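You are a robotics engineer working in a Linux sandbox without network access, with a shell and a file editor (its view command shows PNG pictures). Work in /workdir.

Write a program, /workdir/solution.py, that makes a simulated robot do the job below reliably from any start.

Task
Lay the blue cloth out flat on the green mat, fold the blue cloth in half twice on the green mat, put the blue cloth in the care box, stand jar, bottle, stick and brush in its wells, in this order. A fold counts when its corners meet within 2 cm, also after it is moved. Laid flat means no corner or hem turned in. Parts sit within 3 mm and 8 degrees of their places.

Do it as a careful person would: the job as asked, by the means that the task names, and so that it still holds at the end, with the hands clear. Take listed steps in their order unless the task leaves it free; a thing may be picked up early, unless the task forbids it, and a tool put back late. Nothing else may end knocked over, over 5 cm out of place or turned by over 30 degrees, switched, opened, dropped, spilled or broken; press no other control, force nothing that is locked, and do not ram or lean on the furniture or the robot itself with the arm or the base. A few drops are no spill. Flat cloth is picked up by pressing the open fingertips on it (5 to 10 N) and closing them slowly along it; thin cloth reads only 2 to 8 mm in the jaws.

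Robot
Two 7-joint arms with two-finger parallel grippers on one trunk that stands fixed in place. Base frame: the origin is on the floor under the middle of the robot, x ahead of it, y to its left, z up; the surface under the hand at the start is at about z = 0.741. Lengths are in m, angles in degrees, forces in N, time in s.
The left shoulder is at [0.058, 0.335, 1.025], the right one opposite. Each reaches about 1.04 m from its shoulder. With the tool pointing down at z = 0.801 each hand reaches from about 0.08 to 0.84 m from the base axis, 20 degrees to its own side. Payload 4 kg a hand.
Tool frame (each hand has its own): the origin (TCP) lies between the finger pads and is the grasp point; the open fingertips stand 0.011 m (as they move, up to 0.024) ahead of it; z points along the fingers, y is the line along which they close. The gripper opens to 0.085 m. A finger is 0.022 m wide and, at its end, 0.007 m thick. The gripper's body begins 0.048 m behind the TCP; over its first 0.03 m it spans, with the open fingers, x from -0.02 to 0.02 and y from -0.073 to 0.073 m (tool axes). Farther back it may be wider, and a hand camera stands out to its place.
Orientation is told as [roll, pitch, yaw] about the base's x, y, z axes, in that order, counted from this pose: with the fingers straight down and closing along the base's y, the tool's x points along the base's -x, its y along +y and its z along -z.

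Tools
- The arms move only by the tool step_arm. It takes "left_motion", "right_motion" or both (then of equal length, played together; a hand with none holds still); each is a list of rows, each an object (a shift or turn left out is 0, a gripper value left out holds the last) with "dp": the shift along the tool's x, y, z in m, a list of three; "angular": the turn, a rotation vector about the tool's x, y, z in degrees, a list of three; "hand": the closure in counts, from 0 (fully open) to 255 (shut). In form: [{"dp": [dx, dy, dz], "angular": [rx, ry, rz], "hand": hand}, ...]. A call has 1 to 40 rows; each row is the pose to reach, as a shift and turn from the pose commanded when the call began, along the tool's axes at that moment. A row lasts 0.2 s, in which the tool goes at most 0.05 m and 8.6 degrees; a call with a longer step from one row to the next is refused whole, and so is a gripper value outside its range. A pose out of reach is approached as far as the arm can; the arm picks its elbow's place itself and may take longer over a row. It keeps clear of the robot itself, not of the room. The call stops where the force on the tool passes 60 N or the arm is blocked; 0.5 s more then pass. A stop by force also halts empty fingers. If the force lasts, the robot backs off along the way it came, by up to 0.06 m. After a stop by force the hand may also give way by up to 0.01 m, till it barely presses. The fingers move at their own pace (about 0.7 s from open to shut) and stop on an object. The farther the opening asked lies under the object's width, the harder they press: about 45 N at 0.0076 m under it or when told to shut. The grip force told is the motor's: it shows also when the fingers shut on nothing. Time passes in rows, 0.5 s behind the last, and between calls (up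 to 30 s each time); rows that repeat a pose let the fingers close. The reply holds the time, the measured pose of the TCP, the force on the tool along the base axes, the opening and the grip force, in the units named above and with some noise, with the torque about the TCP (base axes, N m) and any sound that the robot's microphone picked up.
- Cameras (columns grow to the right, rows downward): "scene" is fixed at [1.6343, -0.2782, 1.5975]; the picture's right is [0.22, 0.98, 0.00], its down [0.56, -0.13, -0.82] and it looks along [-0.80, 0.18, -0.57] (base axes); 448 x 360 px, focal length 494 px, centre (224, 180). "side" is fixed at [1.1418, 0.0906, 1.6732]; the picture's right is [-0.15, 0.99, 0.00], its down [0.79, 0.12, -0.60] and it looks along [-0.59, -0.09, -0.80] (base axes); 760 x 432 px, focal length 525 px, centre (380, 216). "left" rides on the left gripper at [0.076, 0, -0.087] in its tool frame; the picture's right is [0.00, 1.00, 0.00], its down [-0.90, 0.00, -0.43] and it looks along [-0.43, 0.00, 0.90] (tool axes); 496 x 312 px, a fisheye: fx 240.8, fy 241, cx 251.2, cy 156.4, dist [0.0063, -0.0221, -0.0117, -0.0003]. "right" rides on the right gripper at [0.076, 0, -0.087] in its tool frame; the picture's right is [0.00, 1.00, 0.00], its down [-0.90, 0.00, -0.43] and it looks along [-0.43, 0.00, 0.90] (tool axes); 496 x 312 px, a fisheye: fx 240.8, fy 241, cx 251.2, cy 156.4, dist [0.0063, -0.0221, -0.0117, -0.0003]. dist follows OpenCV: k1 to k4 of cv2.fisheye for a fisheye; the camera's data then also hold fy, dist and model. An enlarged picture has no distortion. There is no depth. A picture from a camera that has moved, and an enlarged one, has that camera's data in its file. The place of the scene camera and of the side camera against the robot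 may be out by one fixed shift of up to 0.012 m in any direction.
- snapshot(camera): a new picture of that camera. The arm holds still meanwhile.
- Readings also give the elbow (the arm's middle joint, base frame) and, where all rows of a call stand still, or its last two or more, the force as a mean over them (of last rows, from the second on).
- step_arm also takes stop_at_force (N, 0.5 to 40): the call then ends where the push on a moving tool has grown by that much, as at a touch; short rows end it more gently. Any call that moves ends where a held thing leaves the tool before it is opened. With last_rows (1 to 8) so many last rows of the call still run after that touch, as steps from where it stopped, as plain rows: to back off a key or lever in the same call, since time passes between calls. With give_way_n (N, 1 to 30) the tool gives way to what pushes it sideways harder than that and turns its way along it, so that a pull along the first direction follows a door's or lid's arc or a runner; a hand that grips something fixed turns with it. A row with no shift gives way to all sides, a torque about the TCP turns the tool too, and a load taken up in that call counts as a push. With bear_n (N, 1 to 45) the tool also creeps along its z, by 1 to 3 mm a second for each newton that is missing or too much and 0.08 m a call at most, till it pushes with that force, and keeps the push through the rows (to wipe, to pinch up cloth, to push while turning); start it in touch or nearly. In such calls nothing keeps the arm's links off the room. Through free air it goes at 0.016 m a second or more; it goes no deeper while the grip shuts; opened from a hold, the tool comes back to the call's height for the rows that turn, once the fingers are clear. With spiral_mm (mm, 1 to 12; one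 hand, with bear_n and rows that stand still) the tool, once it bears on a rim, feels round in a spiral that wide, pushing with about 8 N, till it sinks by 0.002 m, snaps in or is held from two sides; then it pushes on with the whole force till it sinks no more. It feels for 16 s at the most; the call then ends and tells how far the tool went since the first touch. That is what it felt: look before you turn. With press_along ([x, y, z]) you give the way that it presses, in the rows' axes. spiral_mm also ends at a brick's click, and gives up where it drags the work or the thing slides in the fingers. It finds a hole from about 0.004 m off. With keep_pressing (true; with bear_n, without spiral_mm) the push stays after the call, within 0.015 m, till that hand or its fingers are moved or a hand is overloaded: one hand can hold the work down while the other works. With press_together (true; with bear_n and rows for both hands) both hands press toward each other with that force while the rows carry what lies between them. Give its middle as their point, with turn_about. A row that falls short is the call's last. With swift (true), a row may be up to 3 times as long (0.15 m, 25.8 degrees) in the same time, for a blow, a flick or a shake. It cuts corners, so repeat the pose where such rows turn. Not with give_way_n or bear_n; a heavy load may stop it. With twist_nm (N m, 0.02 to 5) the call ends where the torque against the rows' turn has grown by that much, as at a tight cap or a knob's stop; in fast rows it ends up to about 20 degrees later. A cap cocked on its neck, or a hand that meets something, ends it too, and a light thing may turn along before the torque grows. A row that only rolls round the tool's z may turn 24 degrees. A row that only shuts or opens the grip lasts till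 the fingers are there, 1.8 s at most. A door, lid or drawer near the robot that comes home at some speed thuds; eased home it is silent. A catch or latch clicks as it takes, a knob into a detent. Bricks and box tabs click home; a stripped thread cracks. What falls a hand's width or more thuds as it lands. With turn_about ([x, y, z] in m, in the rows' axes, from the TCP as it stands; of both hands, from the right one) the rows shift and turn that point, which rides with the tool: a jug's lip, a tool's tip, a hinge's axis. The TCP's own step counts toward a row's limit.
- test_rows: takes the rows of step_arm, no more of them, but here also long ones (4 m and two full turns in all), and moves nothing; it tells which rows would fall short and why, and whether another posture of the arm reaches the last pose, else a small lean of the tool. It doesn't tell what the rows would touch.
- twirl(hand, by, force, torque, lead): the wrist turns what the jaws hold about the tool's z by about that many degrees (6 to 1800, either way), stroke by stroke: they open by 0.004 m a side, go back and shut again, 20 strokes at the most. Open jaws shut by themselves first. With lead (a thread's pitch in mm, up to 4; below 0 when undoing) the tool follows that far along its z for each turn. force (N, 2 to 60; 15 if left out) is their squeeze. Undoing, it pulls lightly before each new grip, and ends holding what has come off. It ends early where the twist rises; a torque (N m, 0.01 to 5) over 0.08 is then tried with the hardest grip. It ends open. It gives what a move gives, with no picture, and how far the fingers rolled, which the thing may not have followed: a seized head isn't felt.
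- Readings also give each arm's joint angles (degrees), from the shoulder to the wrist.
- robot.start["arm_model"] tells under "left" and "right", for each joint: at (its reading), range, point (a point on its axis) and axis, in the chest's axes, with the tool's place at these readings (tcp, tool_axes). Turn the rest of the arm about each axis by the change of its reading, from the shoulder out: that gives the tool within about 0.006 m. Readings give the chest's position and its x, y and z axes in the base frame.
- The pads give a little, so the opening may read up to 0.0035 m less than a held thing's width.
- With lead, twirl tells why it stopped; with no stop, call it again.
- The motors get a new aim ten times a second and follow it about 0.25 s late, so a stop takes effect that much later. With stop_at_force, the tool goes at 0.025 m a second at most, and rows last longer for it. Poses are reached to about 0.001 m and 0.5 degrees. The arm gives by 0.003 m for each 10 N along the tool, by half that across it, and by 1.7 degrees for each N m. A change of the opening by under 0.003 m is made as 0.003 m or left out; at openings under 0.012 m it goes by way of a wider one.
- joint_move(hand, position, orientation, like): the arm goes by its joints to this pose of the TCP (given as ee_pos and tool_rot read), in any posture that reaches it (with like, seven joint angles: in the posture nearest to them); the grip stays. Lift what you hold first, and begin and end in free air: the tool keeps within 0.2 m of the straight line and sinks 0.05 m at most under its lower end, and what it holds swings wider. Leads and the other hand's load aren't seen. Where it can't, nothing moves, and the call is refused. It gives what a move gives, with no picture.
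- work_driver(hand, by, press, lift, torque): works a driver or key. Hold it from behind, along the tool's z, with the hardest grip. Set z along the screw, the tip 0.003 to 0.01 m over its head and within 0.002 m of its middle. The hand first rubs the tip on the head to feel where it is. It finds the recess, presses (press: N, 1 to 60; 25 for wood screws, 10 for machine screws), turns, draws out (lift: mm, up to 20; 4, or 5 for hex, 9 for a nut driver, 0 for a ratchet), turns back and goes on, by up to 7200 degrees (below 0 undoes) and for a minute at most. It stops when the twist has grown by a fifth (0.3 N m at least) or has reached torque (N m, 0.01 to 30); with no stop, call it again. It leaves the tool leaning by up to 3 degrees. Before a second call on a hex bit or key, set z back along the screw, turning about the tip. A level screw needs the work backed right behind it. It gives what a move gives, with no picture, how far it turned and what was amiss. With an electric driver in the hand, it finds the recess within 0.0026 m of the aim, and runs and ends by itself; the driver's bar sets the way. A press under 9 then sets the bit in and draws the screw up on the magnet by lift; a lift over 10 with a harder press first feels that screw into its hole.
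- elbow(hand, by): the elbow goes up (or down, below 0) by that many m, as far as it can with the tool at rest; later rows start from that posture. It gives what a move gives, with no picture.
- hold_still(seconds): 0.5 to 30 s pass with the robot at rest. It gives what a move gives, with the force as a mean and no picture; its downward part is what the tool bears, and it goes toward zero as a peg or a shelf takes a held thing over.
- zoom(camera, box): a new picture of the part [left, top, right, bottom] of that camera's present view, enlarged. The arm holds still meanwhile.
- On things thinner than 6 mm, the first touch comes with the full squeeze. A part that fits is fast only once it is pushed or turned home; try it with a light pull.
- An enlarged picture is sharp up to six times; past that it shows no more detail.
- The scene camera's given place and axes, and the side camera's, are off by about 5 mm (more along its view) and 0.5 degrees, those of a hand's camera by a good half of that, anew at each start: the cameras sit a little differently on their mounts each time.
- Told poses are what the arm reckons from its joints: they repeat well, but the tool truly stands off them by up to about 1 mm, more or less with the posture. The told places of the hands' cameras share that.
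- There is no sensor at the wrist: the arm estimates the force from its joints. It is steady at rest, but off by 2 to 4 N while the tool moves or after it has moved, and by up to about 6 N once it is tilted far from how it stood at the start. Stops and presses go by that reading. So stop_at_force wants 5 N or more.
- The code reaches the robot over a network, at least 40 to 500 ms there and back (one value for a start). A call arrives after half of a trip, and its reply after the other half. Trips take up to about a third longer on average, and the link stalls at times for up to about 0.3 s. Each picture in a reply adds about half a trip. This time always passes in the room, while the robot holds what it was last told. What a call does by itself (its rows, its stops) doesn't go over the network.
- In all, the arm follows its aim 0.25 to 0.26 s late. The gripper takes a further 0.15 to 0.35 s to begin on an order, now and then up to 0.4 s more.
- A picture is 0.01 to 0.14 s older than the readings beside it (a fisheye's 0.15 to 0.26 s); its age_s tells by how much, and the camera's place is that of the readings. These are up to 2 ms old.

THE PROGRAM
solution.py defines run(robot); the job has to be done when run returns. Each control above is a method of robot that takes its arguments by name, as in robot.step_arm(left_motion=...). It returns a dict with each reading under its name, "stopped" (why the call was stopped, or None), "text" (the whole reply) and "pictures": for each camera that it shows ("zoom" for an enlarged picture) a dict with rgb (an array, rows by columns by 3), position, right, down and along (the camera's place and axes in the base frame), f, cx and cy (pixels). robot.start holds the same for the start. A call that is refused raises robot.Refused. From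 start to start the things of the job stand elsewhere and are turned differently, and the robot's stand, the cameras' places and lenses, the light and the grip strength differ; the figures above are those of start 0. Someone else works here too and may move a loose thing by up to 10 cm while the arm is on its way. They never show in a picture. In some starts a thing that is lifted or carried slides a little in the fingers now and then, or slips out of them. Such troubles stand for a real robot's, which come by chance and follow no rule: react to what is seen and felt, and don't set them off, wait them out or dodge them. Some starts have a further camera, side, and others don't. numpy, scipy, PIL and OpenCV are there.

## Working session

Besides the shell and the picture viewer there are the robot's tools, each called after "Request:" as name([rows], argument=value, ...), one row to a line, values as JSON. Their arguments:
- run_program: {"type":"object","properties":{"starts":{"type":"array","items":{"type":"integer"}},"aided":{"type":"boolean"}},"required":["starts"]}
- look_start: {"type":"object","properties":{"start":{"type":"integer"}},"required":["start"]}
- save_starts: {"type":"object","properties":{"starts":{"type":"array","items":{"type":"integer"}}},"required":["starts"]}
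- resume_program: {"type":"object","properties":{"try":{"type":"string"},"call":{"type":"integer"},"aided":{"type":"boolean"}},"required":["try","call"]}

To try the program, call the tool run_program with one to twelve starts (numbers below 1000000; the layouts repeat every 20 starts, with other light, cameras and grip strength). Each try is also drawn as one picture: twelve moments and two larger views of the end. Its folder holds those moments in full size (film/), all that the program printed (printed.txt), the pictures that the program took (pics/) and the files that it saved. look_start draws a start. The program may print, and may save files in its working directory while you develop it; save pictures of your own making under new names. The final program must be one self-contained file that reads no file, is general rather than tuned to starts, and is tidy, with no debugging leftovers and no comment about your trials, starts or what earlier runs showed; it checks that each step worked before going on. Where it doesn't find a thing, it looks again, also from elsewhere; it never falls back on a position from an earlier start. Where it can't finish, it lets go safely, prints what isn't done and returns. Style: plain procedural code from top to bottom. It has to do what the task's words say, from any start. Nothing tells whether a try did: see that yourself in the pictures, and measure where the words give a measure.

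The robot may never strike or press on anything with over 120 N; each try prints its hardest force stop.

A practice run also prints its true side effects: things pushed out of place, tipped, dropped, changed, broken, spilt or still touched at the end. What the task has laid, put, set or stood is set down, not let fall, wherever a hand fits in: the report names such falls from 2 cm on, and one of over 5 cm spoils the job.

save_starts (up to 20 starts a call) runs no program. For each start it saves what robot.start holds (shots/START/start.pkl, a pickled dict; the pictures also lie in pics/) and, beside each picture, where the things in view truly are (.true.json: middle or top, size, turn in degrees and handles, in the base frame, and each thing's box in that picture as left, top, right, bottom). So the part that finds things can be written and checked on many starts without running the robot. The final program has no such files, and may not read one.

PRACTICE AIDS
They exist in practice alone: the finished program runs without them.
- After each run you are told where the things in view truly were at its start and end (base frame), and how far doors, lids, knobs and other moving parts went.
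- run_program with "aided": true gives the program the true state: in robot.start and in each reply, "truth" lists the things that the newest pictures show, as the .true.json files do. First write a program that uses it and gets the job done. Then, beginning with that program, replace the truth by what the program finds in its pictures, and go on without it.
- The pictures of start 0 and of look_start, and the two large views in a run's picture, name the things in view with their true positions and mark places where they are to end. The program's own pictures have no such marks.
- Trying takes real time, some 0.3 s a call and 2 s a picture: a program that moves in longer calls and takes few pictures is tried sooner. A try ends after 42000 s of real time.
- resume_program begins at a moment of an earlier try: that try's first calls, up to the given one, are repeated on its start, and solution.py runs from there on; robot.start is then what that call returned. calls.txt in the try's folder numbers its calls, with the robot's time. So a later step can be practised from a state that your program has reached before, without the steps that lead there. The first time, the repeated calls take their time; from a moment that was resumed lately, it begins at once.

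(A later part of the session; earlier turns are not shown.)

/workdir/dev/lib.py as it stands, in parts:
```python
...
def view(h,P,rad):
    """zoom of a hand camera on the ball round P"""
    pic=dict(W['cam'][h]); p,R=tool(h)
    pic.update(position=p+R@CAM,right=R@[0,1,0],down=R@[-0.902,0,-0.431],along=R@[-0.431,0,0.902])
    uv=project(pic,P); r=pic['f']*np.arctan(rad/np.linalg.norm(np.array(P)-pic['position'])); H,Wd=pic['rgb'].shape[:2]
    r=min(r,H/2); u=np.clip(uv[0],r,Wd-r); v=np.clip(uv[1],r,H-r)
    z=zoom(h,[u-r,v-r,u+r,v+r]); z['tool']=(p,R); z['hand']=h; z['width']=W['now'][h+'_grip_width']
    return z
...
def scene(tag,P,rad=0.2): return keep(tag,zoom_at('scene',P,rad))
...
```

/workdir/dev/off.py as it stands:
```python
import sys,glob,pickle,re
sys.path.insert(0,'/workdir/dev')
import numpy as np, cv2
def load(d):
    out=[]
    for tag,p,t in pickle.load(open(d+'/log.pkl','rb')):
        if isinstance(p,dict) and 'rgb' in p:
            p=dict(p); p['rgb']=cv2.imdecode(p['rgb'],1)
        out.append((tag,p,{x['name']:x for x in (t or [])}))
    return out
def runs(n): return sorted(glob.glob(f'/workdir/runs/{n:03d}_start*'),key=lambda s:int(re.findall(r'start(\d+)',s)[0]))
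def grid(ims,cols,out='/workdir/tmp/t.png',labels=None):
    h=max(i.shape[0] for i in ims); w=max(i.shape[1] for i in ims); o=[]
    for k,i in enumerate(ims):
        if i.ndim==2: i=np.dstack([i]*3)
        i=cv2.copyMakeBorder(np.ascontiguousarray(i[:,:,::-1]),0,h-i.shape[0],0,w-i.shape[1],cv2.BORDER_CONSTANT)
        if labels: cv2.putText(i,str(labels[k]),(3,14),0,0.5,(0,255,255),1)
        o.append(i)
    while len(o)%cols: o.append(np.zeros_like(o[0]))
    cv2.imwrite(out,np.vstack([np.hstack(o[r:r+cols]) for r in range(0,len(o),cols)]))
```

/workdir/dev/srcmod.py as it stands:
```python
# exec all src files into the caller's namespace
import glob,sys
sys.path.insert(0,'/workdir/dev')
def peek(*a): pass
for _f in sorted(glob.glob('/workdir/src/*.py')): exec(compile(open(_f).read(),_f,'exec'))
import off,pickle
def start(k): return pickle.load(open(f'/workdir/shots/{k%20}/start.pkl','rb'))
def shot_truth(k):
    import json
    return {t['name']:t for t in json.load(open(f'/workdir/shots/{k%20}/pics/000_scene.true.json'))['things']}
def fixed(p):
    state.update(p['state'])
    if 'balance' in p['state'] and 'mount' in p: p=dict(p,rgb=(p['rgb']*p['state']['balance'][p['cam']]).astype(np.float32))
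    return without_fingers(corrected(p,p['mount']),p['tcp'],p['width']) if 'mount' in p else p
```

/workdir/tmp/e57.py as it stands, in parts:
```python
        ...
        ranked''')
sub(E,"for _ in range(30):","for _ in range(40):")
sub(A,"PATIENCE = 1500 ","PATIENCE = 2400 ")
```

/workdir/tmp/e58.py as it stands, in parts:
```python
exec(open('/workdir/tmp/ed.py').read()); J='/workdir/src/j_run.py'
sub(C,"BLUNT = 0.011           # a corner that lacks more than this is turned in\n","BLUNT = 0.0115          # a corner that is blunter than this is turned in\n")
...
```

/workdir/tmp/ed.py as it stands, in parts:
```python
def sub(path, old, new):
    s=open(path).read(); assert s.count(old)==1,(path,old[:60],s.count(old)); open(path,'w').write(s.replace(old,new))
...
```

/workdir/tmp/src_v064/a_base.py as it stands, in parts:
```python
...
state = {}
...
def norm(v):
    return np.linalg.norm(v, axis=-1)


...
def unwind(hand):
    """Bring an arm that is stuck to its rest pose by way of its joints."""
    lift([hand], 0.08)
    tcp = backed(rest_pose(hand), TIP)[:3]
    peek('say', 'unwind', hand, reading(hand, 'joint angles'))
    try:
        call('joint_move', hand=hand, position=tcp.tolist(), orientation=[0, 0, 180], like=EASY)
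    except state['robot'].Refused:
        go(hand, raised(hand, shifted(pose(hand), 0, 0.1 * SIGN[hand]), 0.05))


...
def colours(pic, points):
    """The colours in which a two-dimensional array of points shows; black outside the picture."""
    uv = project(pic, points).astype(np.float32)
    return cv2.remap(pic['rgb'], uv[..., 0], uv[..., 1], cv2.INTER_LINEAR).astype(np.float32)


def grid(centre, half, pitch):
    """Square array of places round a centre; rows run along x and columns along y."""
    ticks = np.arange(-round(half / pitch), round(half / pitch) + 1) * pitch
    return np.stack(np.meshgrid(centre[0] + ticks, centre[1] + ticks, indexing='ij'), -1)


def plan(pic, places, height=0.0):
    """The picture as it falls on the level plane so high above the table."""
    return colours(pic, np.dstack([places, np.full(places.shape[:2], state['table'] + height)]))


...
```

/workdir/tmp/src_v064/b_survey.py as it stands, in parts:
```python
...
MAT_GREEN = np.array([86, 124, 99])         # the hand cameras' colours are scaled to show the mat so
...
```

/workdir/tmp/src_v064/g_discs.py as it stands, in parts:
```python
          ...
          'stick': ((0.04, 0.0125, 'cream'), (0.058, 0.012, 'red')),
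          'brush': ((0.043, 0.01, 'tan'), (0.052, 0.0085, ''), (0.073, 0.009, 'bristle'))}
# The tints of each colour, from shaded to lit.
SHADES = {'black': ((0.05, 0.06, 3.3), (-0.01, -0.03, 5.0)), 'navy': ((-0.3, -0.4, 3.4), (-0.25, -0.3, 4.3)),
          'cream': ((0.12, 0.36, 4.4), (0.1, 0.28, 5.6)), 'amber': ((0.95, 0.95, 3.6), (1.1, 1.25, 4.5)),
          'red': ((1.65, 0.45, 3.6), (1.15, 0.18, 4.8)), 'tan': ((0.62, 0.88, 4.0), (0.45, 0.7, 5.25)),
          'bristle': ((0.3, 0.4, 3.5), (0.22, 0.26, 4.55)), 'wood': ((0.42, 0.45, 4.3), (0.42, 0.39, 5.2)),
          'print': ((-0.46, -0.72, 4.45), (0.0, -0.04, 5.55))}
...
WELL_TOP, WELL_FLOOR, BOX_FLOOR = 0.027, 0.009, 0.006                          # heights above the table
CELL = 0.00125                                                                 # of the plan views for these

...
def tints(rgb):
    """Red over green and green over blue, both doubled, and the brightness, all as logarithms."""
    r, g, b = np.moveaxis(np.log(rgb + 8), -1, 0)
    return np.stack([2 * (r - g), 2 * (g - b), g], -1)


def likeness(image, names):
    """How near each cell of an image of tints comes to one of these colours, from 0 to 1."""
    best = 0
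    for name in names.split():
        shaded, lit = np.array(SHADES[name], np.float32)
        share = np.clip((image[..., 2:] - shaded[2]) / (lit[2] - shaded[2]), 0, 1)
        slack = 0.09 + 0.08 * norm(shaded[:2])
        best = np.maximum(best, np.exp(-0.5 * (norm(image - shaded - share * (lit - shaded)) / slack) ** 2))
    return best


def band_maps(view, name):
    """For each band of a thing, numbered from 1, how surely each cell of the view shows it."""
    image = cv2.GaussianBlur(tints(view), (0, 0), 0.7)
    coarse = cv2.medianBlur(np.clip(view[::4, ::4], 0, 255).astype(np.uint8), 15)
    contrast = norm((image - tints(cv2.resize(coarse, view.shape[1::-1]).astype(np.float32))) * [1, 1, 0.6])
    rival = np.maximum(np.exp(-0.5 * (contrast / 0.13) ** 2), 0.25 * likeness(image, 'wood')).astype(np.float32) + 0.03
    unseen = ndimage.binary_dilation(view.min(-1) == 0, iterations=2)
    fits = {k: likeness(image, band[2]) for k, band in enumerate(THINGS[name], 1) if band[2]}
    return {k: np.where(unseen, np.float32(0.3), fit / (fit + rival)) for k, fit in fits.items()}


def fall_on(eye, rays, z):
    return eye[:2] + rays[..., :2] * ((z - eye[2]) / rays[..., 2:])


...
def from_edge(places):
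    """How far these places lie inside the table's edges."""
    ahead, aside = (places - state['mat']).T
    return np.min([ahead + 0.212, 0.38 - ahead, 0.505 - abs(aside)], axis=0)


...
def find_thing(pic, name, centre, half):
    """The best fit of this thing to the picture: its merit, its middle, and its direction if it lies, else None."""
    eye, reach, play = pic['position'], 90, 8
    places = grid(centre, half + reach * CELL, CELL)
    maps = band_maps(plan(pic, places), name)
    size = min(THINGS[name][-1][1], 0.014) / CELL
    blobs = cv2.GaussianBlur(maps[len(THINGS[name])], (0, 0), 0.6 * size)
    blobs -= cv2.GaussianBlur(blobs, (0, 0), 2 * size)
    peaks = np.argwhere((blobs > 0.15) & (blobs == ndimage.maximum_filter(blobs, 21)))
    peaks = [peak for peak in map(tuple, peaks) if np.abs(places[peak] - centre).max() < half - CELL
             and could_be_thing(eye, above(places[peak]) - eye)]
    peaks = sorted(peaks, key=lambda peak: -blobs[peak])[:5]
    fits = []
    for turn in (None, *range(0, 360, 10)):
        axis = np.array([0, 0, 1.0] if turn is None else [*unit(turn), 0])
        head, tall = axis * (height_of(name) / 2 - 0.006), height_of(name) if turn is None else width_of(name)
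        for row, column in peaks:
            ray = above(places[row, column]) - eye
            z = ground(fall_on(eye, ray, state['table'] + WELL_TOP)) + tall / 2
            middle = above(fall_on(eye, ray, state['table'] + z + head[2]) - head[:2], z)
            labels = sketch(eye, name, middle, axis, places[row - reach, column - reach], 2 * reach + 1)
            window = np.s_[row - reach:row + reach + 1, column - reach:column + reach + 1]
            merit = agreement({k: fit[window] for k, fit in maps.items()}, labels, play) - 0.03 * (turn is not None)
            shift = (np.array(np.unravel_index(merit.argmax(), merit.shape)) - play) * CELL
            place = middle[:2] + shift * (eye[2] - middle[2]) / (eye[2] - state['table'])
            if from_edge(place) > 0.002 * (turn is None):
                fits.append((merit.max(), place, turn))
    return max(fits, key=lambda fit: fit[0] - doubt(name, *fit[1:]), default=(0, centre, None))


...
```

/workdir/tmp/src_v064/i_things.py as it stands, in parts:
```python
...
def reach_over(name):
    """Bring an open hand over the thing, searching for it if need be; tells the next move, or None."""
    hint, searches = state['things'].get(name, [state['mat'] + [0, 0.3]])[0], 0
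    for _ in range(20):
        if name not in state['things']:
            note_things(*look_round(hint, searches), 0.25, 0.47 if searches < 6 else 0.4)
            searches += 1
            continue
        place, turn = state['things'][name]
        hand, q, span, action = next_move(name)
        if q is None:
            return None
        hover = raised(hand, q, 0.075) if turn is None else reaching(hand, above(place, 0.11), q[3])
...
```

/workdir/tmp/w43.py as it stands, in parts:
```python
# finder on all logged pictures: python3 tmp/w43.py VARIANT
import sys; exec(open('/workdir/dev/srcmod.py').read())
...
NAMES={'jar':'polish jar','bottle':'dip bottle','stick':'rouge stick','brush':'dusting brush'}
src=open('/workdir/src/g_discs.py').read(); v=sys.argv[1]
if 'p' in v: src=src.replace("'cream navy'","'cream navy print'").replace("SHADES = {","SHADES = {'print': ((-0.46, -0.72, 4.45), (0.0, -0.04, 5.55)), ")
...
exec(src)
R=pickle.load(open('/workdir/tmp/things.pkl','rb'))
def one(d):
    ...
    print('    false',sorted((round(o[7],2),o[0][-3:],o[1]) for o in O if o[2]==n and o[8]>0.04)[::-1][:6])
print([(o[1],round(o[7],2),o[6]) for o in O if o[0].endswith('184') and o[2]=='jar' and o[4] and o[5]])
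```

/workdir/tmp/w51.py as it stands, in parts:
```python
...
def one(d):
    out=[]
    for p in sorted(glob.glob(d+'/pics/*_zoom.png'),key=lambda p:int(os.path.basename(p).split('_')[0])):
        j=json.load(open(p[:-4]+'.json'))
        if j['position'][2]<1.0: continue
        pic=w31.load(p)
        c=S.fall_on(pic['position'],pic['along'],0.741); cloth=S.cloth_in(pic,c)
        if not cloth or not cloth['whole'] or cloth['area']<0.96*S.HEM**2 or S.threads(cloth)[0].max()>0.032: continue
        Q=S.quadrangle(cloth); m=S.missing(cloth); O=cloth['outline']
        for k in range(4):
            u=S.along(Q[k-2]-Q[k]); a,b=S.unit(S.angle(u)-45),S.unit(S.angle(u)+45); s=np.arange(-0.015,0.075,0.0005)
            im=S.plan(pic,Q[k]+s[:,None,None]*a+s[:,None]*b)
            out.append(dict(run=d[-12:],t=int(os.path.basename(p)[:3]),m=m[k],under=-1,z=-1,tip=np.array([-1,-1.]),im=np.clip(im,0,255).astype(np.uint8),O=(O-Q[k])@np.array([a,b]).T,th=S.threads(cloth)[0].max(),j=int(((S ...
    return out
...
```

View /workdir/tmp/t.png

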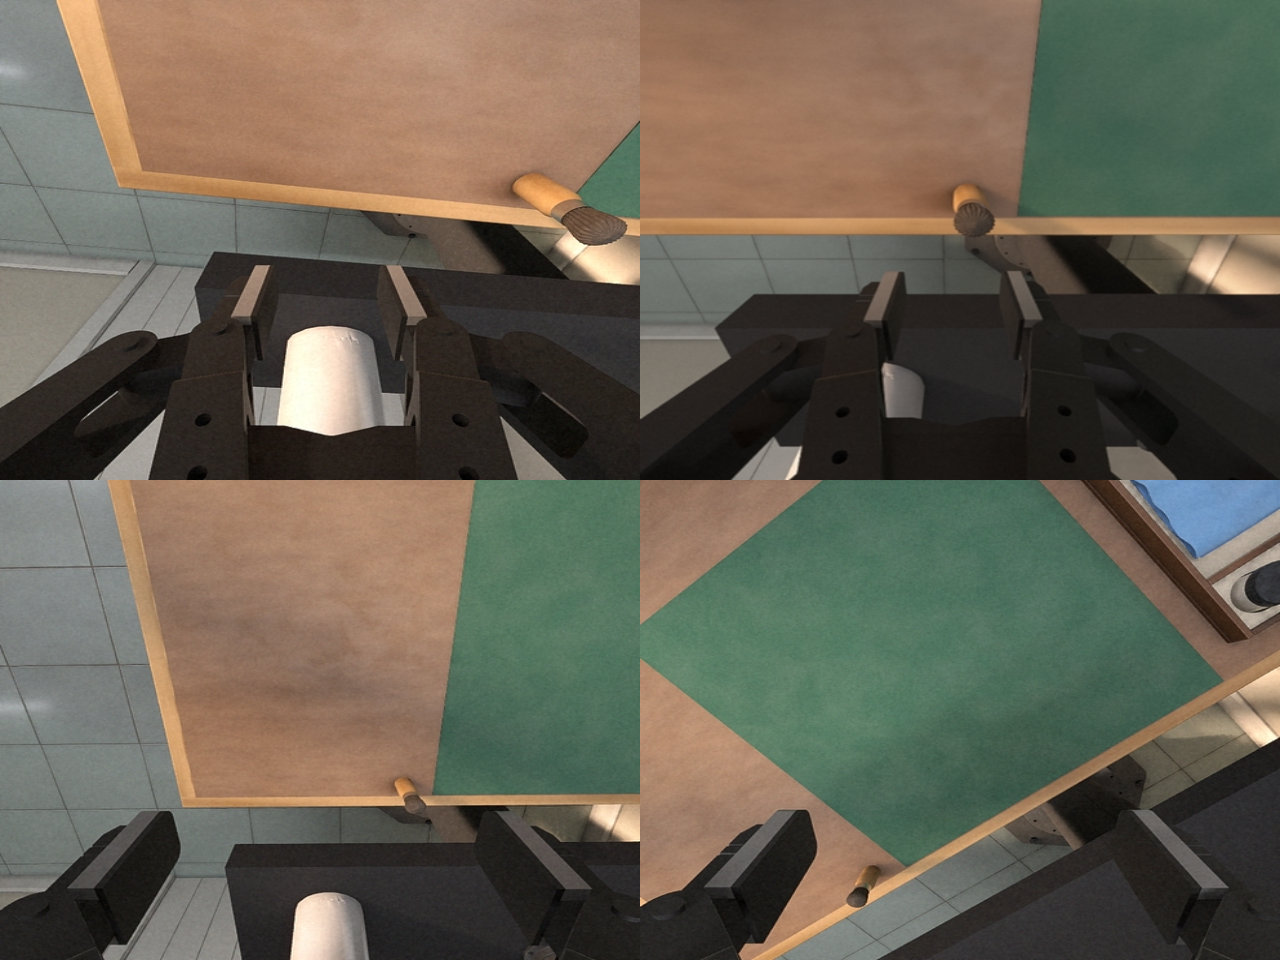

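```bash
cd /workdir; sed -n 85,100p src/b_survey.py; grep -n "MAT_GREEN =" src/*.py; cat > tmp/w60.py <<'EOF'
# finder on the pictures of start 275: python3 tmp/w60.py VARIANT
import sys,glob,os,json
exec(open('/workdir/dev/srcmod.py').read())
exec(open('/workdir/tmp/var60.py').read())
def load(p,bal=1):
    j=json.load(open(p[:-4]+'.json')); j={k:np.array(v) if isinstance(v,list) else v for k,v in j.items()}; rgb=(cv2.imread(p)[...,::-1]*bal).astype(np.float32)
    j['rgb']=np.ascontiguousarray(rgb); return j
state.update(table=0.741,mat=np.array([0.51,0.0]),wells={},done=[],missed=[])
ground=lambda p:0.0
T=np.array([0.32,0.244])
D='/workdir/runs/064_start275/pics/'
pic=load(D+'250_zoom.png'); c=colours(pic,np.array([[[0.51+a,b,0.741] for a in np.linspace(-.12,.12,9) for b in np.linspace(-.12,.12,9)]]))[0]
bal=MAT_GREEN/np.median(c[c.sum(-1)>0],0)
for n in (244,246,248,250,268,271,287):
    pic=load(D+f'{n}_zoom.png',bal)
    c=colours(pic,np.array([[[*T,0.741+z] for z in (0.01,0.02,0.06,0.073)]+[[0.35,0.29,0.741]]]))[0]
    m,place,turn=find_thing(pic,'brush',T,0.16)
    print(n,round(float(m),2),place.round(3),turn,*tints(c).astype(float).round(2).tolist() if v=='o' else '')
EOF
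cat > tmp/var60.py <<'EOF'
src=open('/workdir/src/g_discs.py').read(); v=sys.argv[1]
if 'w' in v:   # every colour may be lit warmly
    src=src.replace("best = np.maximum(best, np.exp(-0.5 * (norm(image - shaded - share * (lit - shaded)) / slack) ** 2))",
 "off = image - shaded - share * (lit - shaded)\n        off = off - np.clip(off @ WARM, 0, 0.2)[..., None] * WARM\n        best = np.maximum(best, np.exp(-0.5 * (norm(off) / slack) ** 2))").replace("CELL = 0.00125","WARM = np.float32([0.6, 0.8, 0])\nCELL = 0.00125")
if 'b' in v:   # brush colours only
    src=src.replace("(0.043, 0.01, 'tan')","(0.043, 0.01, 'tan honey')").replace("SHADES = {","SHADES = {'honey': ((0.75, 1.0, 4.4), (0.68, 1.0, 5.2)), ")
if 'c' in v:
    src=src.replace("(0.073, 0.009, 'bristle')","(0.073, 0.009, 'bristle umber')").replace("SHADES = {","SHADES = {'umber': ((0.45, 0.5, 3.7), (0.38, 0.34, 4.5)), ")
exec(src)
EOF
for v in o w b bc; do echo $v; python3 tmp/w60.py $v; done
```

```text
        views += [(hand, snapshot(hand)) for hand in HANDS]
    mat = find_mat([pic for _, pic in views])
    fit = None if mat is None else fit_mounts(views, mat)
    if fit is None:
        raise Trouble("the mat's edges were not seen")
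    state.update({'mat': fit[:2], 'mat size': fit[3], 'table': fit[4], 'mount': {LEFT: fit[5:11], RIGHT: fit[11:]}})

    for hand in HANDS:
        seen = np.vstack([pic['rgb'][green(pic['rgb'])] for camera, pic in views if camera == hand])
        state['balance'][hand] = MAT_GREEN / np.median(seen, axis=0)
src/b_survey.py:4:MAT_GREEN = np.array([86, 124, 99])         # the hand cameras' colours are scaled to show the mat so
o
244 0.34 [0.302 0.201] 250 [0.7, 1.08, 5.16] [0.65, 1.11, 5.21] [0.53, 0.66, 4.45] [0.38, 0.4, 4.59] [0.49, 0.51, 5.06]
246 0.39 [0.303 0.251] None [0.73, 1.18, 5.05] [0.7, 1.16, 5.12] [0.4, 0.4, 4.68] [0.27, 0.37, 4.71] [0.51, 0.55, 4.91]
248 0.25 [0.319 0.246] None [0.7, 1.02, 4.92] [0.61, 0.69, 4.68] [0.4, 0.47, 4.34] [0.33, 0.34, 4.27] [0.54, 0.51, 4.86]
250 0.56 [0.32  0.243] None [0.57, 0.9, 4.42] [0.55, 0.84, 4.52] [0.25, 0.33, 4.26] [0.31, 0.29, 4.5] [0.54, 0.5, 4.98]
268 0.36 [0.299 0.258] 140 [0.77, 1.1, 5.08] [0.72, 1.0, 4.79] [0.34, 0.37, 4.62] [0.28, 0.35, 4.43] [0.56, 0.58, 4.88]
271 0.59 [0.323 0.247] None [0.54, 0.84, 4.36] [0.55, 0.92, 4.46] [0.24, 0.28, 4.04] [0.18, 0.26, 4.46] [0.54, 0.51, 4.97]
287 0.4 [0.298 0.16 ] 280 [0.66, 1.06, 5.15] [0.63, 0.85, 4.76] [0.35, 0.41, 4.61] [0.23, 0.29, 4.56] [0.49, 0.52, 4.98]
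w
244 0.54 [0.326 0.242] None
246 0.37 [0.298 0.242] 180
248 0.39 [0.318 0.244] None
250 0.63 [0.32  0.244] None
268 0.37 [0.3   0.259] 140
271 0.65 [0.323 0.246] None
287 0.49 [0.32  0.248] None
b
244 0.37 [0.307 0.2  ] 240
246 0.39 [0.299 0.242] 180
248 0.28 [0.319 0.246] None
250 0.56 [0.32  0.243] None
268 0.38 [0.3   0.259] 140
271 0.59 [0.323 0.247] None
287 0.4 [0.298 0.16 ] 280
bc
244 0.55 [0.326 0.242] None
246 0.38 [0.298 0.242] 180
248 0.39 [0.318 0.246] None
250 0.63 [0.32  0.243] None
268 0.39 [0.3   0.259] 140
271 0.66 [0.323 0.247] None
287 0.48 [0.32  0.248] None
```

```bash
cd /workdir; cat >> tmp/w60.py <<'EOF'
rows=[]
for n in (244,246,248,268):
    pic=load(D+f'{n}_zoom.png',bal); places=grid(T-[0.01,0],0.07,CELL); view=plan(pic,places); M=band_maps(view,'brush')
    g=lambda a:np.repeat((a*255)[...,None],3,-1)
    rows.append(np.vstack([cv2.resize(np.clip(a,0,255).astype(np.uint8)[::-1,::-1],(330,330),interpolation=0) for a in (view[...,::-1],g(M[1]),g(M[3]))]))
cv2.imwrite('/workdir/tmp/t.png',np.hstack(rows))
EOF
python3 tmp/w60.py w >/dev/null
```

```text
(no output)
```

View /workdir/tmp/t.png

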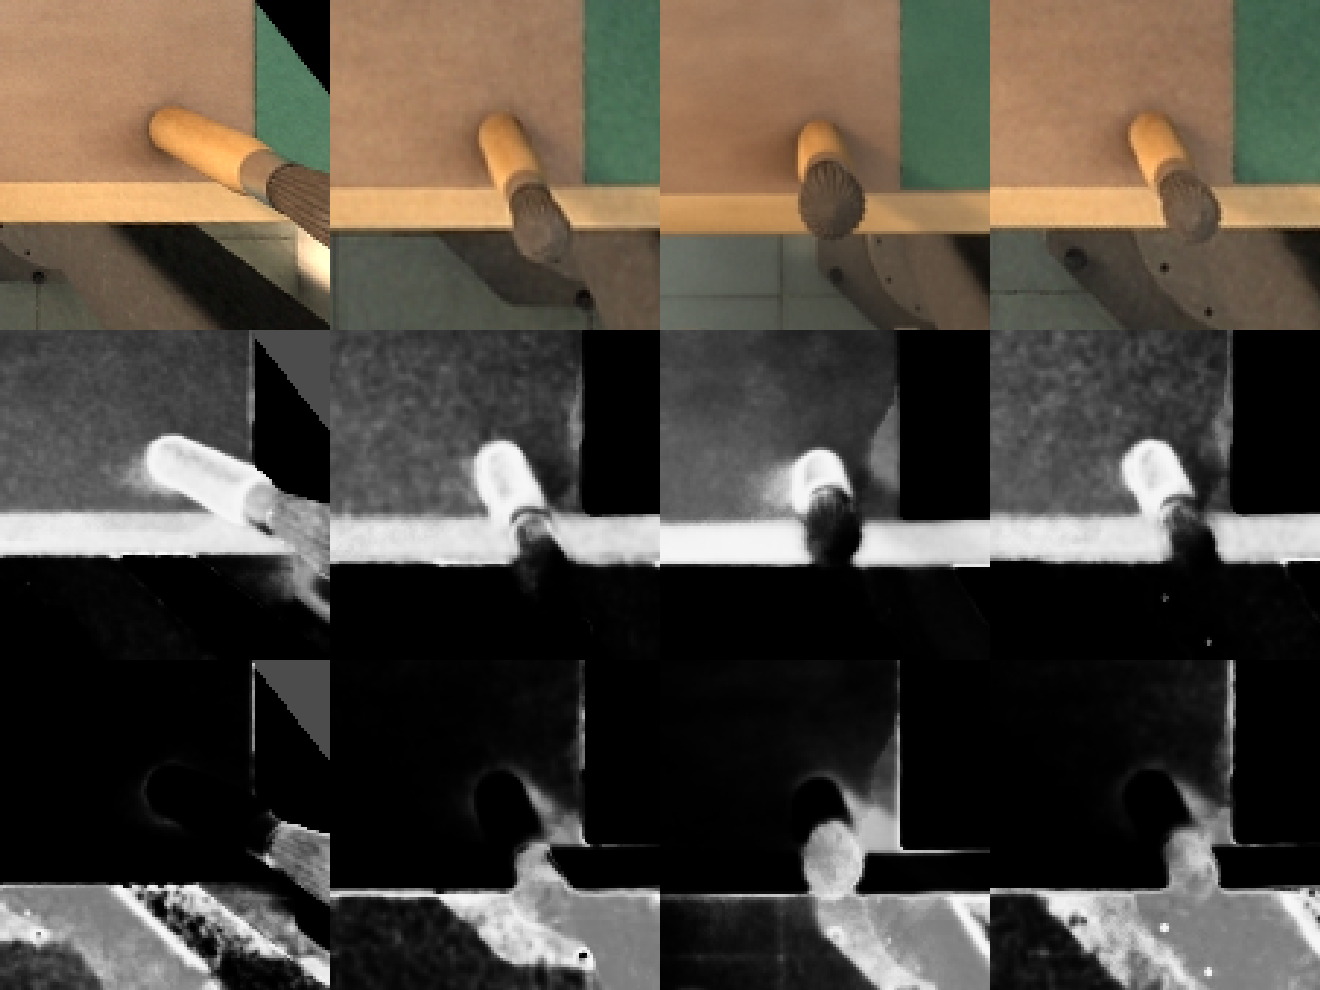

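```bash
cd /workdir; python3 - <<'EOF'
s=open('tmp/w43.py').read()
a=s.index("src=open("); b=s.index("R=pickle")
s=s[:a]+"exec(open('/workdir/tmp/var60.py').read())\n"+s[b:]
s=s[:s.index("print([(o[1]")]
open('tmp/w61.py','w').write(s)
EOF
nproc; time python3 tmp/w61.py o; time python3 tmp/w61.py w
```

```text
2
o jar stand 77 right 65 pct [0.   0.46 0.61 0.65] wrong [(0.24, 't51'), (0.19, 't44'), (0.12, 't53'), (0.11, 't46')]
o jar lying 60 right 57 pct [0.36 0.41 0.46 0.5 ] wrong [(0.39, '173'), (0.38, '173'), (0.37, '173')]
    false [(0.3, '184', 93), (0.29, '173', 49), (0.27, '184', 100), (0.26, 't58', 72), (0.26, 't46', 80), (0.25, '184', 99)]
o bottle stand 64 right 62 pct [0.39 0.57 0.64 0.66] wrong [(0.21, '178'), (0.17, '172')]
o bottle lying 84 right 84 pct [0.43 0.47 0.51 0.53] wrong []
    false [(0.26, 't55', 76), (0.26, '184', 94), (0.26, '173', 49), (0.26, '173', 43), (0.25, '184', 106), (0.25, '173', 21)]
o stick stand 60 right 59 pct [0.46 0.59 0.67 0.71] wrong [(0.0, '177')]
o stick lying 32 right 29 pct [0.4  0.41 0.74 0.77] wrong [(0.45, '178'), (0.38, '182'), (0.38, '178')]
    false [(0.24, '180', 23), (0.22, '180', 18), (0.21, '180', 28), (0.21, '180', 19), (0.2, '167', 33), (0.16, 't52', 72)]
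o brush stand 59 right 58 pct [0.42 0.52 0.65 0.7 ] wrong [(0.26, '189')]
o brush lying 19 right 19 pct [0.57 0.58 0.68 0.71] wrong []
    false [(0.5, '173', 30), (0.47, '173', 29), (0.46, '173', 15), (0.45, '173', 51), (0.44, '165', 12), (0.42, '171', 20)]
w jar stand 77 right 61 pct [0.51 0.63 0.68 0.72] wrong [(0.62, 't51'), (0.56, 't55'), (0.55, 't44'), (0.55, '180')]
w jar lying 60 right 53 pct [0.39 0.41 0.48 0.51] wrong [(0.46, '173'), (0.45, '173'), (0.43, '184'), (0.43, '173')]
    false [(0.47, '184', 90), (0.46, 't51', 72), (0.46, 't47', 72), (0.45, '173', 22), (0.44, '184', 96), (0.43, 't51', 84)]
w bottle stand 64 right 61 pct [0.44 0.62 0.67 0.7 ] wrong [(0.37, 't49'), (0.27, '178'), (0.24, '172')]
w bottle lying 84 right 80 pct [0.44 0.45 0.48 0.5 ] wrong [(0.51, '167'), (0.46, '167'), (0.45, '167'), (0.39, '181')]
    false [(0.3, '172', 21), (0.3, '172', 18), (0.29, '183', 22), (0.29, '183', 21), (0.29, '183', 18), (0.29, '182', 20)]
w stick stand 60 right 59 pct [0.58 0.64 0.67 0.71] wrong [(0.0, '177')]
w stick lying 32 right 30 pct [0.4  0.42 0.69 0.78] wrong [(0.45, '178'), (0.38, '182')]
    false [(0.24, '180', 23), (0.22, '180', 18), (0.21, '180', 28), (0.21, '180', 19), (0.19, '167', 33), (0.16, 't52', 72)]
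w brush stand 59 right 56 pct [0.36 0.49 0.53 0.6 ] wrong [(0.44, 't51'), (0.38, '187'), (0.26, '189')]
w brush lying 19 right 19 pct [0.55 0.55 0.65 0.68] wrong []
    false [(0.5, '184', 91), (0.47, '177', 20), (0.47, '177', 19), (0.46, '180', 35), (0.45, '184', 97), (0.45, '180', 33)]
real	2m51.791s
user	5m30.220s
sys	0m6.898s

real	3m22.403s
user	6m30.303s
sys	0m6.880s
```

```bash
cd /workdir; python3 - <<'EOF'
s=open('tmp/var60.py').read()
s=s.replace("exec(src)","""if 'l' in v:
    src=src.replace("    unseen = ndimage.binary_dilation(view","    wood = image[::4, ::4][likeness(image[::4, ::4], 'wood') > 0.25]\\n    if len(wood) > 0.08 * coarse[..., 0].size:\\n        image[..., :2] -= np.median(wood[:, :2], axis=0) - [0.42, 0.4]\\n    unseen = ndimage.binary_dilation(view")
if 'm' in v:
    src=src.replace("    rival = np.maximum(np.exp","    wood = image[::4, ::4][likeness(image[::4, ::4], 'wood') > 0.25]\\n    if len(wood) > 0.08 * coarse[..., 0].size:\\n        image[..., :2] -= np.median(wood[:, :2], axis=0) - [0.42, 0.4]\\n    rival = np.maximum(np.exp")
exec(src)""")
open('tmp/var60.py','w').write(s)
EOF
for v in c l m; do echo $v; python3 tmp/w60.py $v; done; time python3 tmp/w61.py m
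```

```text
c
244 0.41 [0.326 0.242] None
246 0.38 [0.303 0.25 ] None
248 0.38 [0.301 0.25 ] 290
250 0.63 [0.32  0.243] None
268 0.38 [0.298 0.258] 280
271 0.66 [0.323 0.247] None
287 0.41 [0.32  0.248] None
l
244 0.44 [0.326 0.242] None
246 0.36 [0.303 0.249] None
248 0.38 [0.318 0.246] None
250 0.61 [0.32  0.243] None
268 0.35 [0.3   0.259] 140
271 0.64 [0.323 0.246] None
287 0.41 [0.322 0.248] None
m
244 0.44 [0.326 0.241] None
246 0.35 [0.303 0.249] None
248 0.38 [0.3   0.252] 290
250 0.62 [0.32  0.244] None
268 0.35 [0.3   0.259] 140
271 0.64 [0.323 0.246] None
287 0.41 [0.322 0.248] None
m jar stand 77 right 65 pct [0.   0.49 0.6  0.65] wrong [(0.3, 't57'), (0.27, 't47'), (0.26, 't47'), (0.25, 't51')]
m jar lying 60 right 56 pct [0.36 0.44 0.48 0.52] wrong [(0.42, '176'), (0.38, '173'), (0.38, '173'), (0.35, '173')]
    false [(0.3, 't57', 68), (0.3, '184', 93), (0.29, '173', 49), (0.27, 't47', 84), (0.27, 't47', 76), (0.27, 't46', 80)]
m bottle stand 64 right 62 pct [0.36 0.57 0.64 0.66] wrong [(0.23, '178'), (0.16, '172')]
m bottle lying 84 right 84 pct [0.43 0.47 0.49 0.51] wrong []
    false [(0.25, 't56', 72), (0.25, '184', 106), (0.25, '184', 94), (0.25, '173', 49), (0.24, 't53', 80), (0.24, '180', 37)]
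m stick stand 60 right 59 pct [0.48 0.56 0.66 0.72] wrong [(0.0, '177')]
m stick lying 32 right 30 pct [0.4  0.41 0.72 0.77] wrong [(0.44, '178'), (0.38, '182')]
    false [(0.24, '180', 23), (0.22, '180', 18), (0.21, '180', 28), (0.21, '180', 19), (0.19, '167', 33), (0.16, 't52', 72)]
m brush stand 59 right 58 pct [0.43 0.53 0.65 0.7 ] wrong [(0.24, '189')]
m brush lying 19 right 19 pct [0.53 0.54 0.68 0.71] wrong []
    false [(0.46, '173', 30), (0.44, '173', 51), (0.44, '173', 29), (0.42, '165', 12), (0.41, 't57', 76), (0.41, '178', 23)]
real	3m0.595s
user	5m45.408s
sys	0m7.368s
```

```bash
cd /workdir; cat > tmp/w62.py <<'EOF'
exec(open('/workdir/tmp/w60.py').read().split("for n in (244")[0])
for p in sorted(glob.glob(D+'*_zoom.png'),key=lambda p:int(os.path.basename(p).split('_')[0])):
    n=int(os.path.basename(p).split('_')[0])
    if n<243: continue
    pic=load(p,bal); c=fall_on(pic['position'],pic['along'],0.74); wide=pic['position'][2]>1.1
    if wide: c=min((state['mat']+[a,b] for a in(-0.06,0.2) for b in(-0.33,0,0.33)),key=lambda x:norm(x-c))
    m,place,turn=find_thing(pic,'brush',c,0.25 if wide else 0.16)
    print(n,'wide' if wide else 'near',c.round(2),round(float(m),2),place.round(3),turn,round(float(from_edge(place)),3))
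pic=load(D+'273_zoom.png',bal); view=plan(pic,grid(np.array([0.78,0.36]),0.2,0.0005)); view=np.ascontiguousarray(np.clip(view,0,255).astype(np.uint8)[::-1,::-1,::-1])
for x in np.arange(0.6,0.98,0.05): cv2.putText(view,f'-{x:.2f}',(0,int((0.98-x)/0.0005)+5),0,0.5,(0,0,255))
cv2.imwrite('/workdir/tmp/t.png',view)
EOF
python3 tmp/w62.py l
```

```text
244 near [0.25 0.36] 0.29 [0.299 0.341] 230 0.001
246 wide [0.45 0.33] 0.36 [0.303 0.249] None 0.005
248 near [0.27 0.25] 0.37 [0.319 0.245] None 0.021
250 wide [0.45 0.  ] 0.3 [0.299 0.195] 70 0.001
252 wide [0.71 0.33] 0.4 [0.551 0.486] None 0.019
255 near [0.89 0.47] 0.41 [0.884 0.387] 40 0.006
257 wide [0.71 0.  ] 0.29 [0.655 0.215] None 0.235
259 near [ 0.92 -0.06] 0.45 [0.888 0.027] 340 0.002
262 wide [ 0.45 -0.33] 0.27 [ 0.367 -0.312] 70 0.069
264 wide [ 0.71 -0.33] 0.41 [ 0.889 -0.426] 30 0.001
266 near [ 0.91 -0.45] 0.38 [ 0.876 -0.413] 300 0.014
268 wide [0.45 0.33] 0.35 [0.299 0.25 ] 280 0.001
271 wide [0.45 0.  ] 0.23 [ 0.399 -0.239] 160 0.101
273 wide [0.71 0.33] 0.33 [0.872 0.444] 120 0.018
275 wide [0.71 0.  ] 0.29 [ 0.871 -0.105] 240 0.019
277 near [ 0.92 -0.08] 0.4 [ 0.872 -0.17 ] 100 0.018
279 wide [ 0.45 -0.33] 0.26 [ 0.366 -0.319] 100 0.068
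281 wide [ 0.71 -0.33] 0.21 [ 0.621 -0.255] None 0.25
284 near [ 0.91 -0.39] 0.43 [ 0.885 -0.313] 330 0.005
287 wide [0.45 0.33] 0.44 [0.321 0.247] None 0.023
```

View /workdir/tmp/t.png

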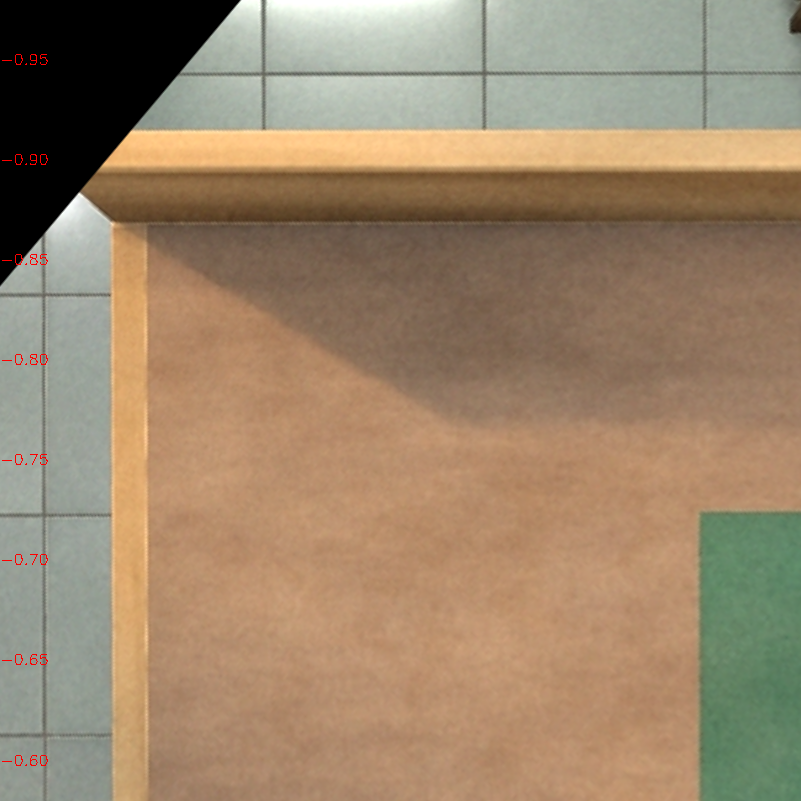

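```bash
cd /workdir; python3 - <<'EOF'
import json,glob
for d in sorted(glob.glob('shots/*'))[:20]:
    f=glob.glob(d+'/**/*scene.true.json',recursive=True)
    if not f: continue
    j=json.load(open(f[0])); j=j if isinstance(j,list) else j.get('things',j)
    if d.endswith('/0'): print([t['name'] for t in j])
    print(d,[(t['name'],t.get('top',t.get('centre')),t.get('size')) for t in j if any(k in t['name'] for k in('table','mat','bench','desk'))])
EOF
grep -n "note_things(" src/*.py; grep -n "from_edge" src/*.py
```

```text
['blue cloth', 'green mat', 'care box', 'polish jar', 'dip bottle', 'rouge stick', 'dusting brush', 'walnut care box']
shots/0 [('green mat', [0.61, 0.0, 0.741], [0.42, 0.42])]
shots/1 [('green mat', [0.61, 0.05, 0.741], [0.42, 0.42])]
shots/10 [('green mat', [0.71, -0.1, 0.741], [0.42, 0.42])]
shots/11 [('green mat', [0.56, -0.05, 0.741], [0.42, 0.42])]
shots/12 [('green mat', [0.61, 0.0, 0.741], [0.42, 0.42])]
shots/13 [('green mat', [0.61, 0.0, 0.741], [0.42, 0.42])]
shots/14 [('green mat', [0.66, -0.1, 0.741], [0.42, 0.42])]
shots/15 [('green mat', [0.51, 0.0, 0.741], [0.42, 0.42])]
shots/16 [('green mat', [0.51, -0.05, 0.741], [0.42, 0.42])]
shots/17 [('green mat', [0.51, 0.0, 0.741], [0.42, 0.42])]
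shots/18 [('green mat', [0.56, -0.1, 0.741], [0.42, 0.42])]
shots/19 [('green mat', [0.66, 0.0, 0.741], [0.42, 0.42])]
shots/2 [('green mat', [0.56, -0.1, 0.741], [0.42, 0.42])]
shots/3 [('green mat', [0.56, -0.05, 0.741], [0.42, 0.42])]
shots/4 [('green mat', [0.61, -0.1, 0.741], [0.42, 0.42])]
shots/5 [('green mat', [0.51, -0.1, 0.741], [0.42, 0.42])]
shots/6 [('green mat', [0.56, -0.1, 0.741], [0.42, 0.42])]
shots/7 [('green mat', [0.61, -0.05, 0.741], [0.42, 0.42])]
shots/8 [('green mat', [0.51, -0.15, 0.741], [0.42, 0.42])]
shots/9 [('green mat', [0.61, -0.15, 0.741], [0.42, 0.42])]
src/i_things.py:17:def note_things(pic, centre, half, least=0.47):
src/i_things.py:238:            note_things(*look_round(hint, searches), 0.25, 0.47 if searches < 6 else 0.4)
src/i_things.py:250:        if name not in note_things(pic, place, 0.16):
src/g_discs.py:89:def from_edge(places):
src/g_discs.py:98:    return (from_edge(low) > -0.03 or from_edge(high) > 0) and all(
src/g_discs.py:133:            if from_edge(place) > 0.002 * (turn is None):
src/i_things.py:87:    return norm(np.diff(way[:, :2], axis=0)) @ (1 + 50 * np.maximum(0.14 - from_edge(way[1:, :2]), 0))
src/i_things.py:96:            if from_edge(via[:2]) > 0 and within_reach(hand, via)]
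```

```bash
cd /workdir; cat > tmp/w63.py <<'EOF'
exec(open('/workdir/dev/srcmod.py').read())
state['table']=0.741
ims=[]
for s,mat in ((0,(.61,0)),(2,(.56,-.1)),(16,(.51,-.05)),(9,(.61,-.15)),(8,(.51,-.15)),(17,(.51,0))):
    st=pickle.load(open(f'/workdir/shots/{s}/start.pkl','rb')); pic=dict(st['pictures']['left']); pic={k:np.array(v) if isinstance(v,list) else v for k,v in pic.items()}; pic['rgb']=pic['rgb'].astype(np.float32)
    view=plan(pic,grid(np.array(mat)+[0.25,0.2],0.2,0.001)); view=np.ascontiguousarray(np.clip(view,0,255).astype(np.uint8)[::-1,::-1,::-1])
    for a in (0.355,0.38): y=int((0.45-a)/0.001); cv2.line(view,(0,y),(60,y),(0,0,255)); cv2.line(view,(340,y),(400,y),(0,0,255))
    ims.append(view)
cv2.imwrite('/workdir/tmp/t.png',np.vstack([np.hstack(ims[:3]),np.hstack(ims[3:])]))
EOF
python3 tmp/w63.py
```

```text
(no output)
```

View /workdir/tmp/t.png

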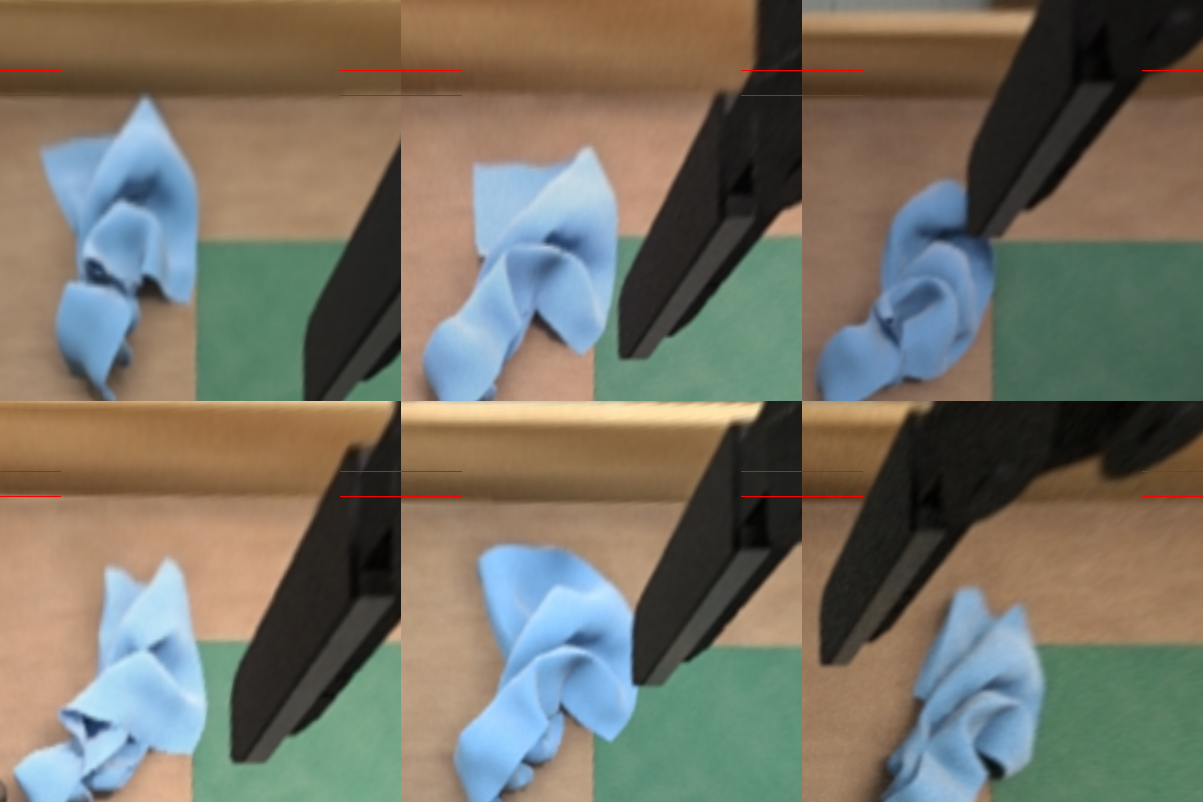

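```bash
cd /workdir; python3 - <<'EOF'
exec(open('/workdir/tmp/ed.py').read())
G='/workdir/src/g_discs.py'; I='/workdir/src/i_things.py'
sub(G,"0.38 - ahead","0.353 - ahead")
sub(G,'''def band_maps(view, name):''','''def evenly_lit(view):
    """The view with its colours scaled so that the table's wood in it has its usual tint."""
    image = tints(view[::4, ::4])
    wood = likeness(image, 'wood') > 0.25
    if wood.mean() < 0.08:
        return view
    red, green, _ = np.median(image[wood], axis=0) - np.mean(SHADES['wood'], axis=0)
    return view * np.exp(np.float32([-red / 2, 0, green / 2]))


def band_maps(view, name):''')
sub(G,"maps = band_maps(plan(pic, places), name)\n    size","maps = band_maps(evenly_lit(plan(pic, places)), name)\n    size")
sub(G,"fits.append((merit.max(), place, turn))","fits.append((merit.max() - 0.08 * (turn is not None and from_edge(place) < 0.006), place, turn))")
sub(I,"searches), 0.25, 0.47","searches), 0.3, 0.47")
sub(I,"for _ in range(20):\n        if name not in state['things']","for _ in range(30):\n        if name not in state['things']")
EOF
sed -i 's/red, green, _ = np.median(image\[wood\]/redder, greener, _ = np.median(image[wood]/; s/np.float32(\[-red \/ 2, 0, green \/ 2\])/np.float32([-redder \/ 2, 0, greener \/ 2])/' src/g_discs.py
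sed -i 's/0.25 if wide else/0.3 if wide else/' tmp/w62.py tmp/w61.py; python3 tmp/w62.py o; python3 tmp/w61.py o
```

```text
244 near [0.25 0.36] 0.26 [0.308 0.335] None 0.01
246 wide [0.45 0.33] 0.37 [0.303 0.249] None 0.005
248 near [0.27 0.25] 0.35 [0.318 0.245] None 0.02
250 wide [0.45 0.  ] 0.59 [0.32  0.244] None 0.022
252 wide [0.71 0.33] 0.39 [0.551 0.486] None 0.019
255 near [0.89 0.47] 0.39 [0.849 0.484] 210 0.014
257 wide [0.71 0.  ] 0.3 [0.654 0.216] None 0.209
259 near [ 0.92 -0.06] 0.3 [ 0.857 -0.097] None 0.006
262 wide [ 0.45 -0.33] 0.28 [ 0.302 -0.25 ] None 0.004
264 wide [ 0.71 -0.33] 0.21 [ 0.618 -0.254] None 0.245
266 near [ 0.91 -0.45] 0.27 [ 0.852 -0.402] 260 0.011
268 wide [0.45 0.33] 0.29 [0.301 0.285] None 0.003
271 wide [0.45 0.  ] 0.62 [0.323 0.246] None 0.025
273 wide [0.71 0.33] 0.29 [0.733 0.111] None 0.13
275 wide [0.71 0.  ] 0.3 [ 0.554 -0.238] 20 0.256
277 near [ 0.92 -0.08] 0.35 [ 0.844 -0.07 ] 170 0.019
279 wide [ 0.45 -0.33] 0.19 [ 0.389 -0.414] None 0.091
281 wide [ 0.71 -0.33] 0.19 [ 0.728 -0.106] None 0.135
284 near [ 0.91 -0.39] 0.29 [ 0.856 -0.478] 250 0.007
287 wide [0.45 0.33] 0.41 [0.322 0.247] None 0.024
o jar stand 77 right 64 pct [0.   0.5  0.61 0.65] wrong [(0.28, 't57'), (0.2, 't56'), (0.2, 't47'), (0.19, 't44')]
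o jar lying 63 right 59 pct [0.36 0.39 0.46 0.5 ] wrong [(0.42, '176'), (0.38, '173'), (0.38, '173'), (0.37, '173')]
    false [(0.28, 't57', 68), (0.28, '173', 55), (0.27, 't47', 72), (0.25, 't46', 80), (0.25, '184', 94), (0.25, '173', 56)]
o bottle stand 73 right 66 pct [0.36 0.57 0.64 0.66] wrong [(0.25, '173'), (0.24, '173'), (0.22, '178'), (0.15, '172')]
o bottle lying 84 right 84 pct [0.43 0.47 0.49 0.52] wrong []
    false [(0.26, 't55', 72), (0.25, '173', 18), (0.24, 't55', 68), (0.24, '184', 94), (0.24, '180', 37), (0.24, '176', 18)]
o stick stand 63 right 62 pct [0.48 0.56 0.66 0.72] wrong [(0.0, '177')]
o stick lying 33 right 31 pct [0.39 0.41 0.72 0.77] wrong [(0.45, '178'), (0.38, '182')]
    false [(0.24, '180', 23), (0.22, '180', 18), (0.21, '180', 28), (0.21, '180', 19), (0.2, '167', 33), (0.16, 't52', 72)]
o brush stand 62 right 61 pct [0.44 0.54 0.66 0.7 ] wrong [(0.26, '189')]
o brush lying 19 right 19 pct [0.55 0.56 0.68 0.71] wrong []
    false [(0.48, '173', 30), (0.46, '173', 51), (0.46, '173', 29), (0.44, '173', 24), (0.43, '173', 18), (0.42, '173', 15)]
```

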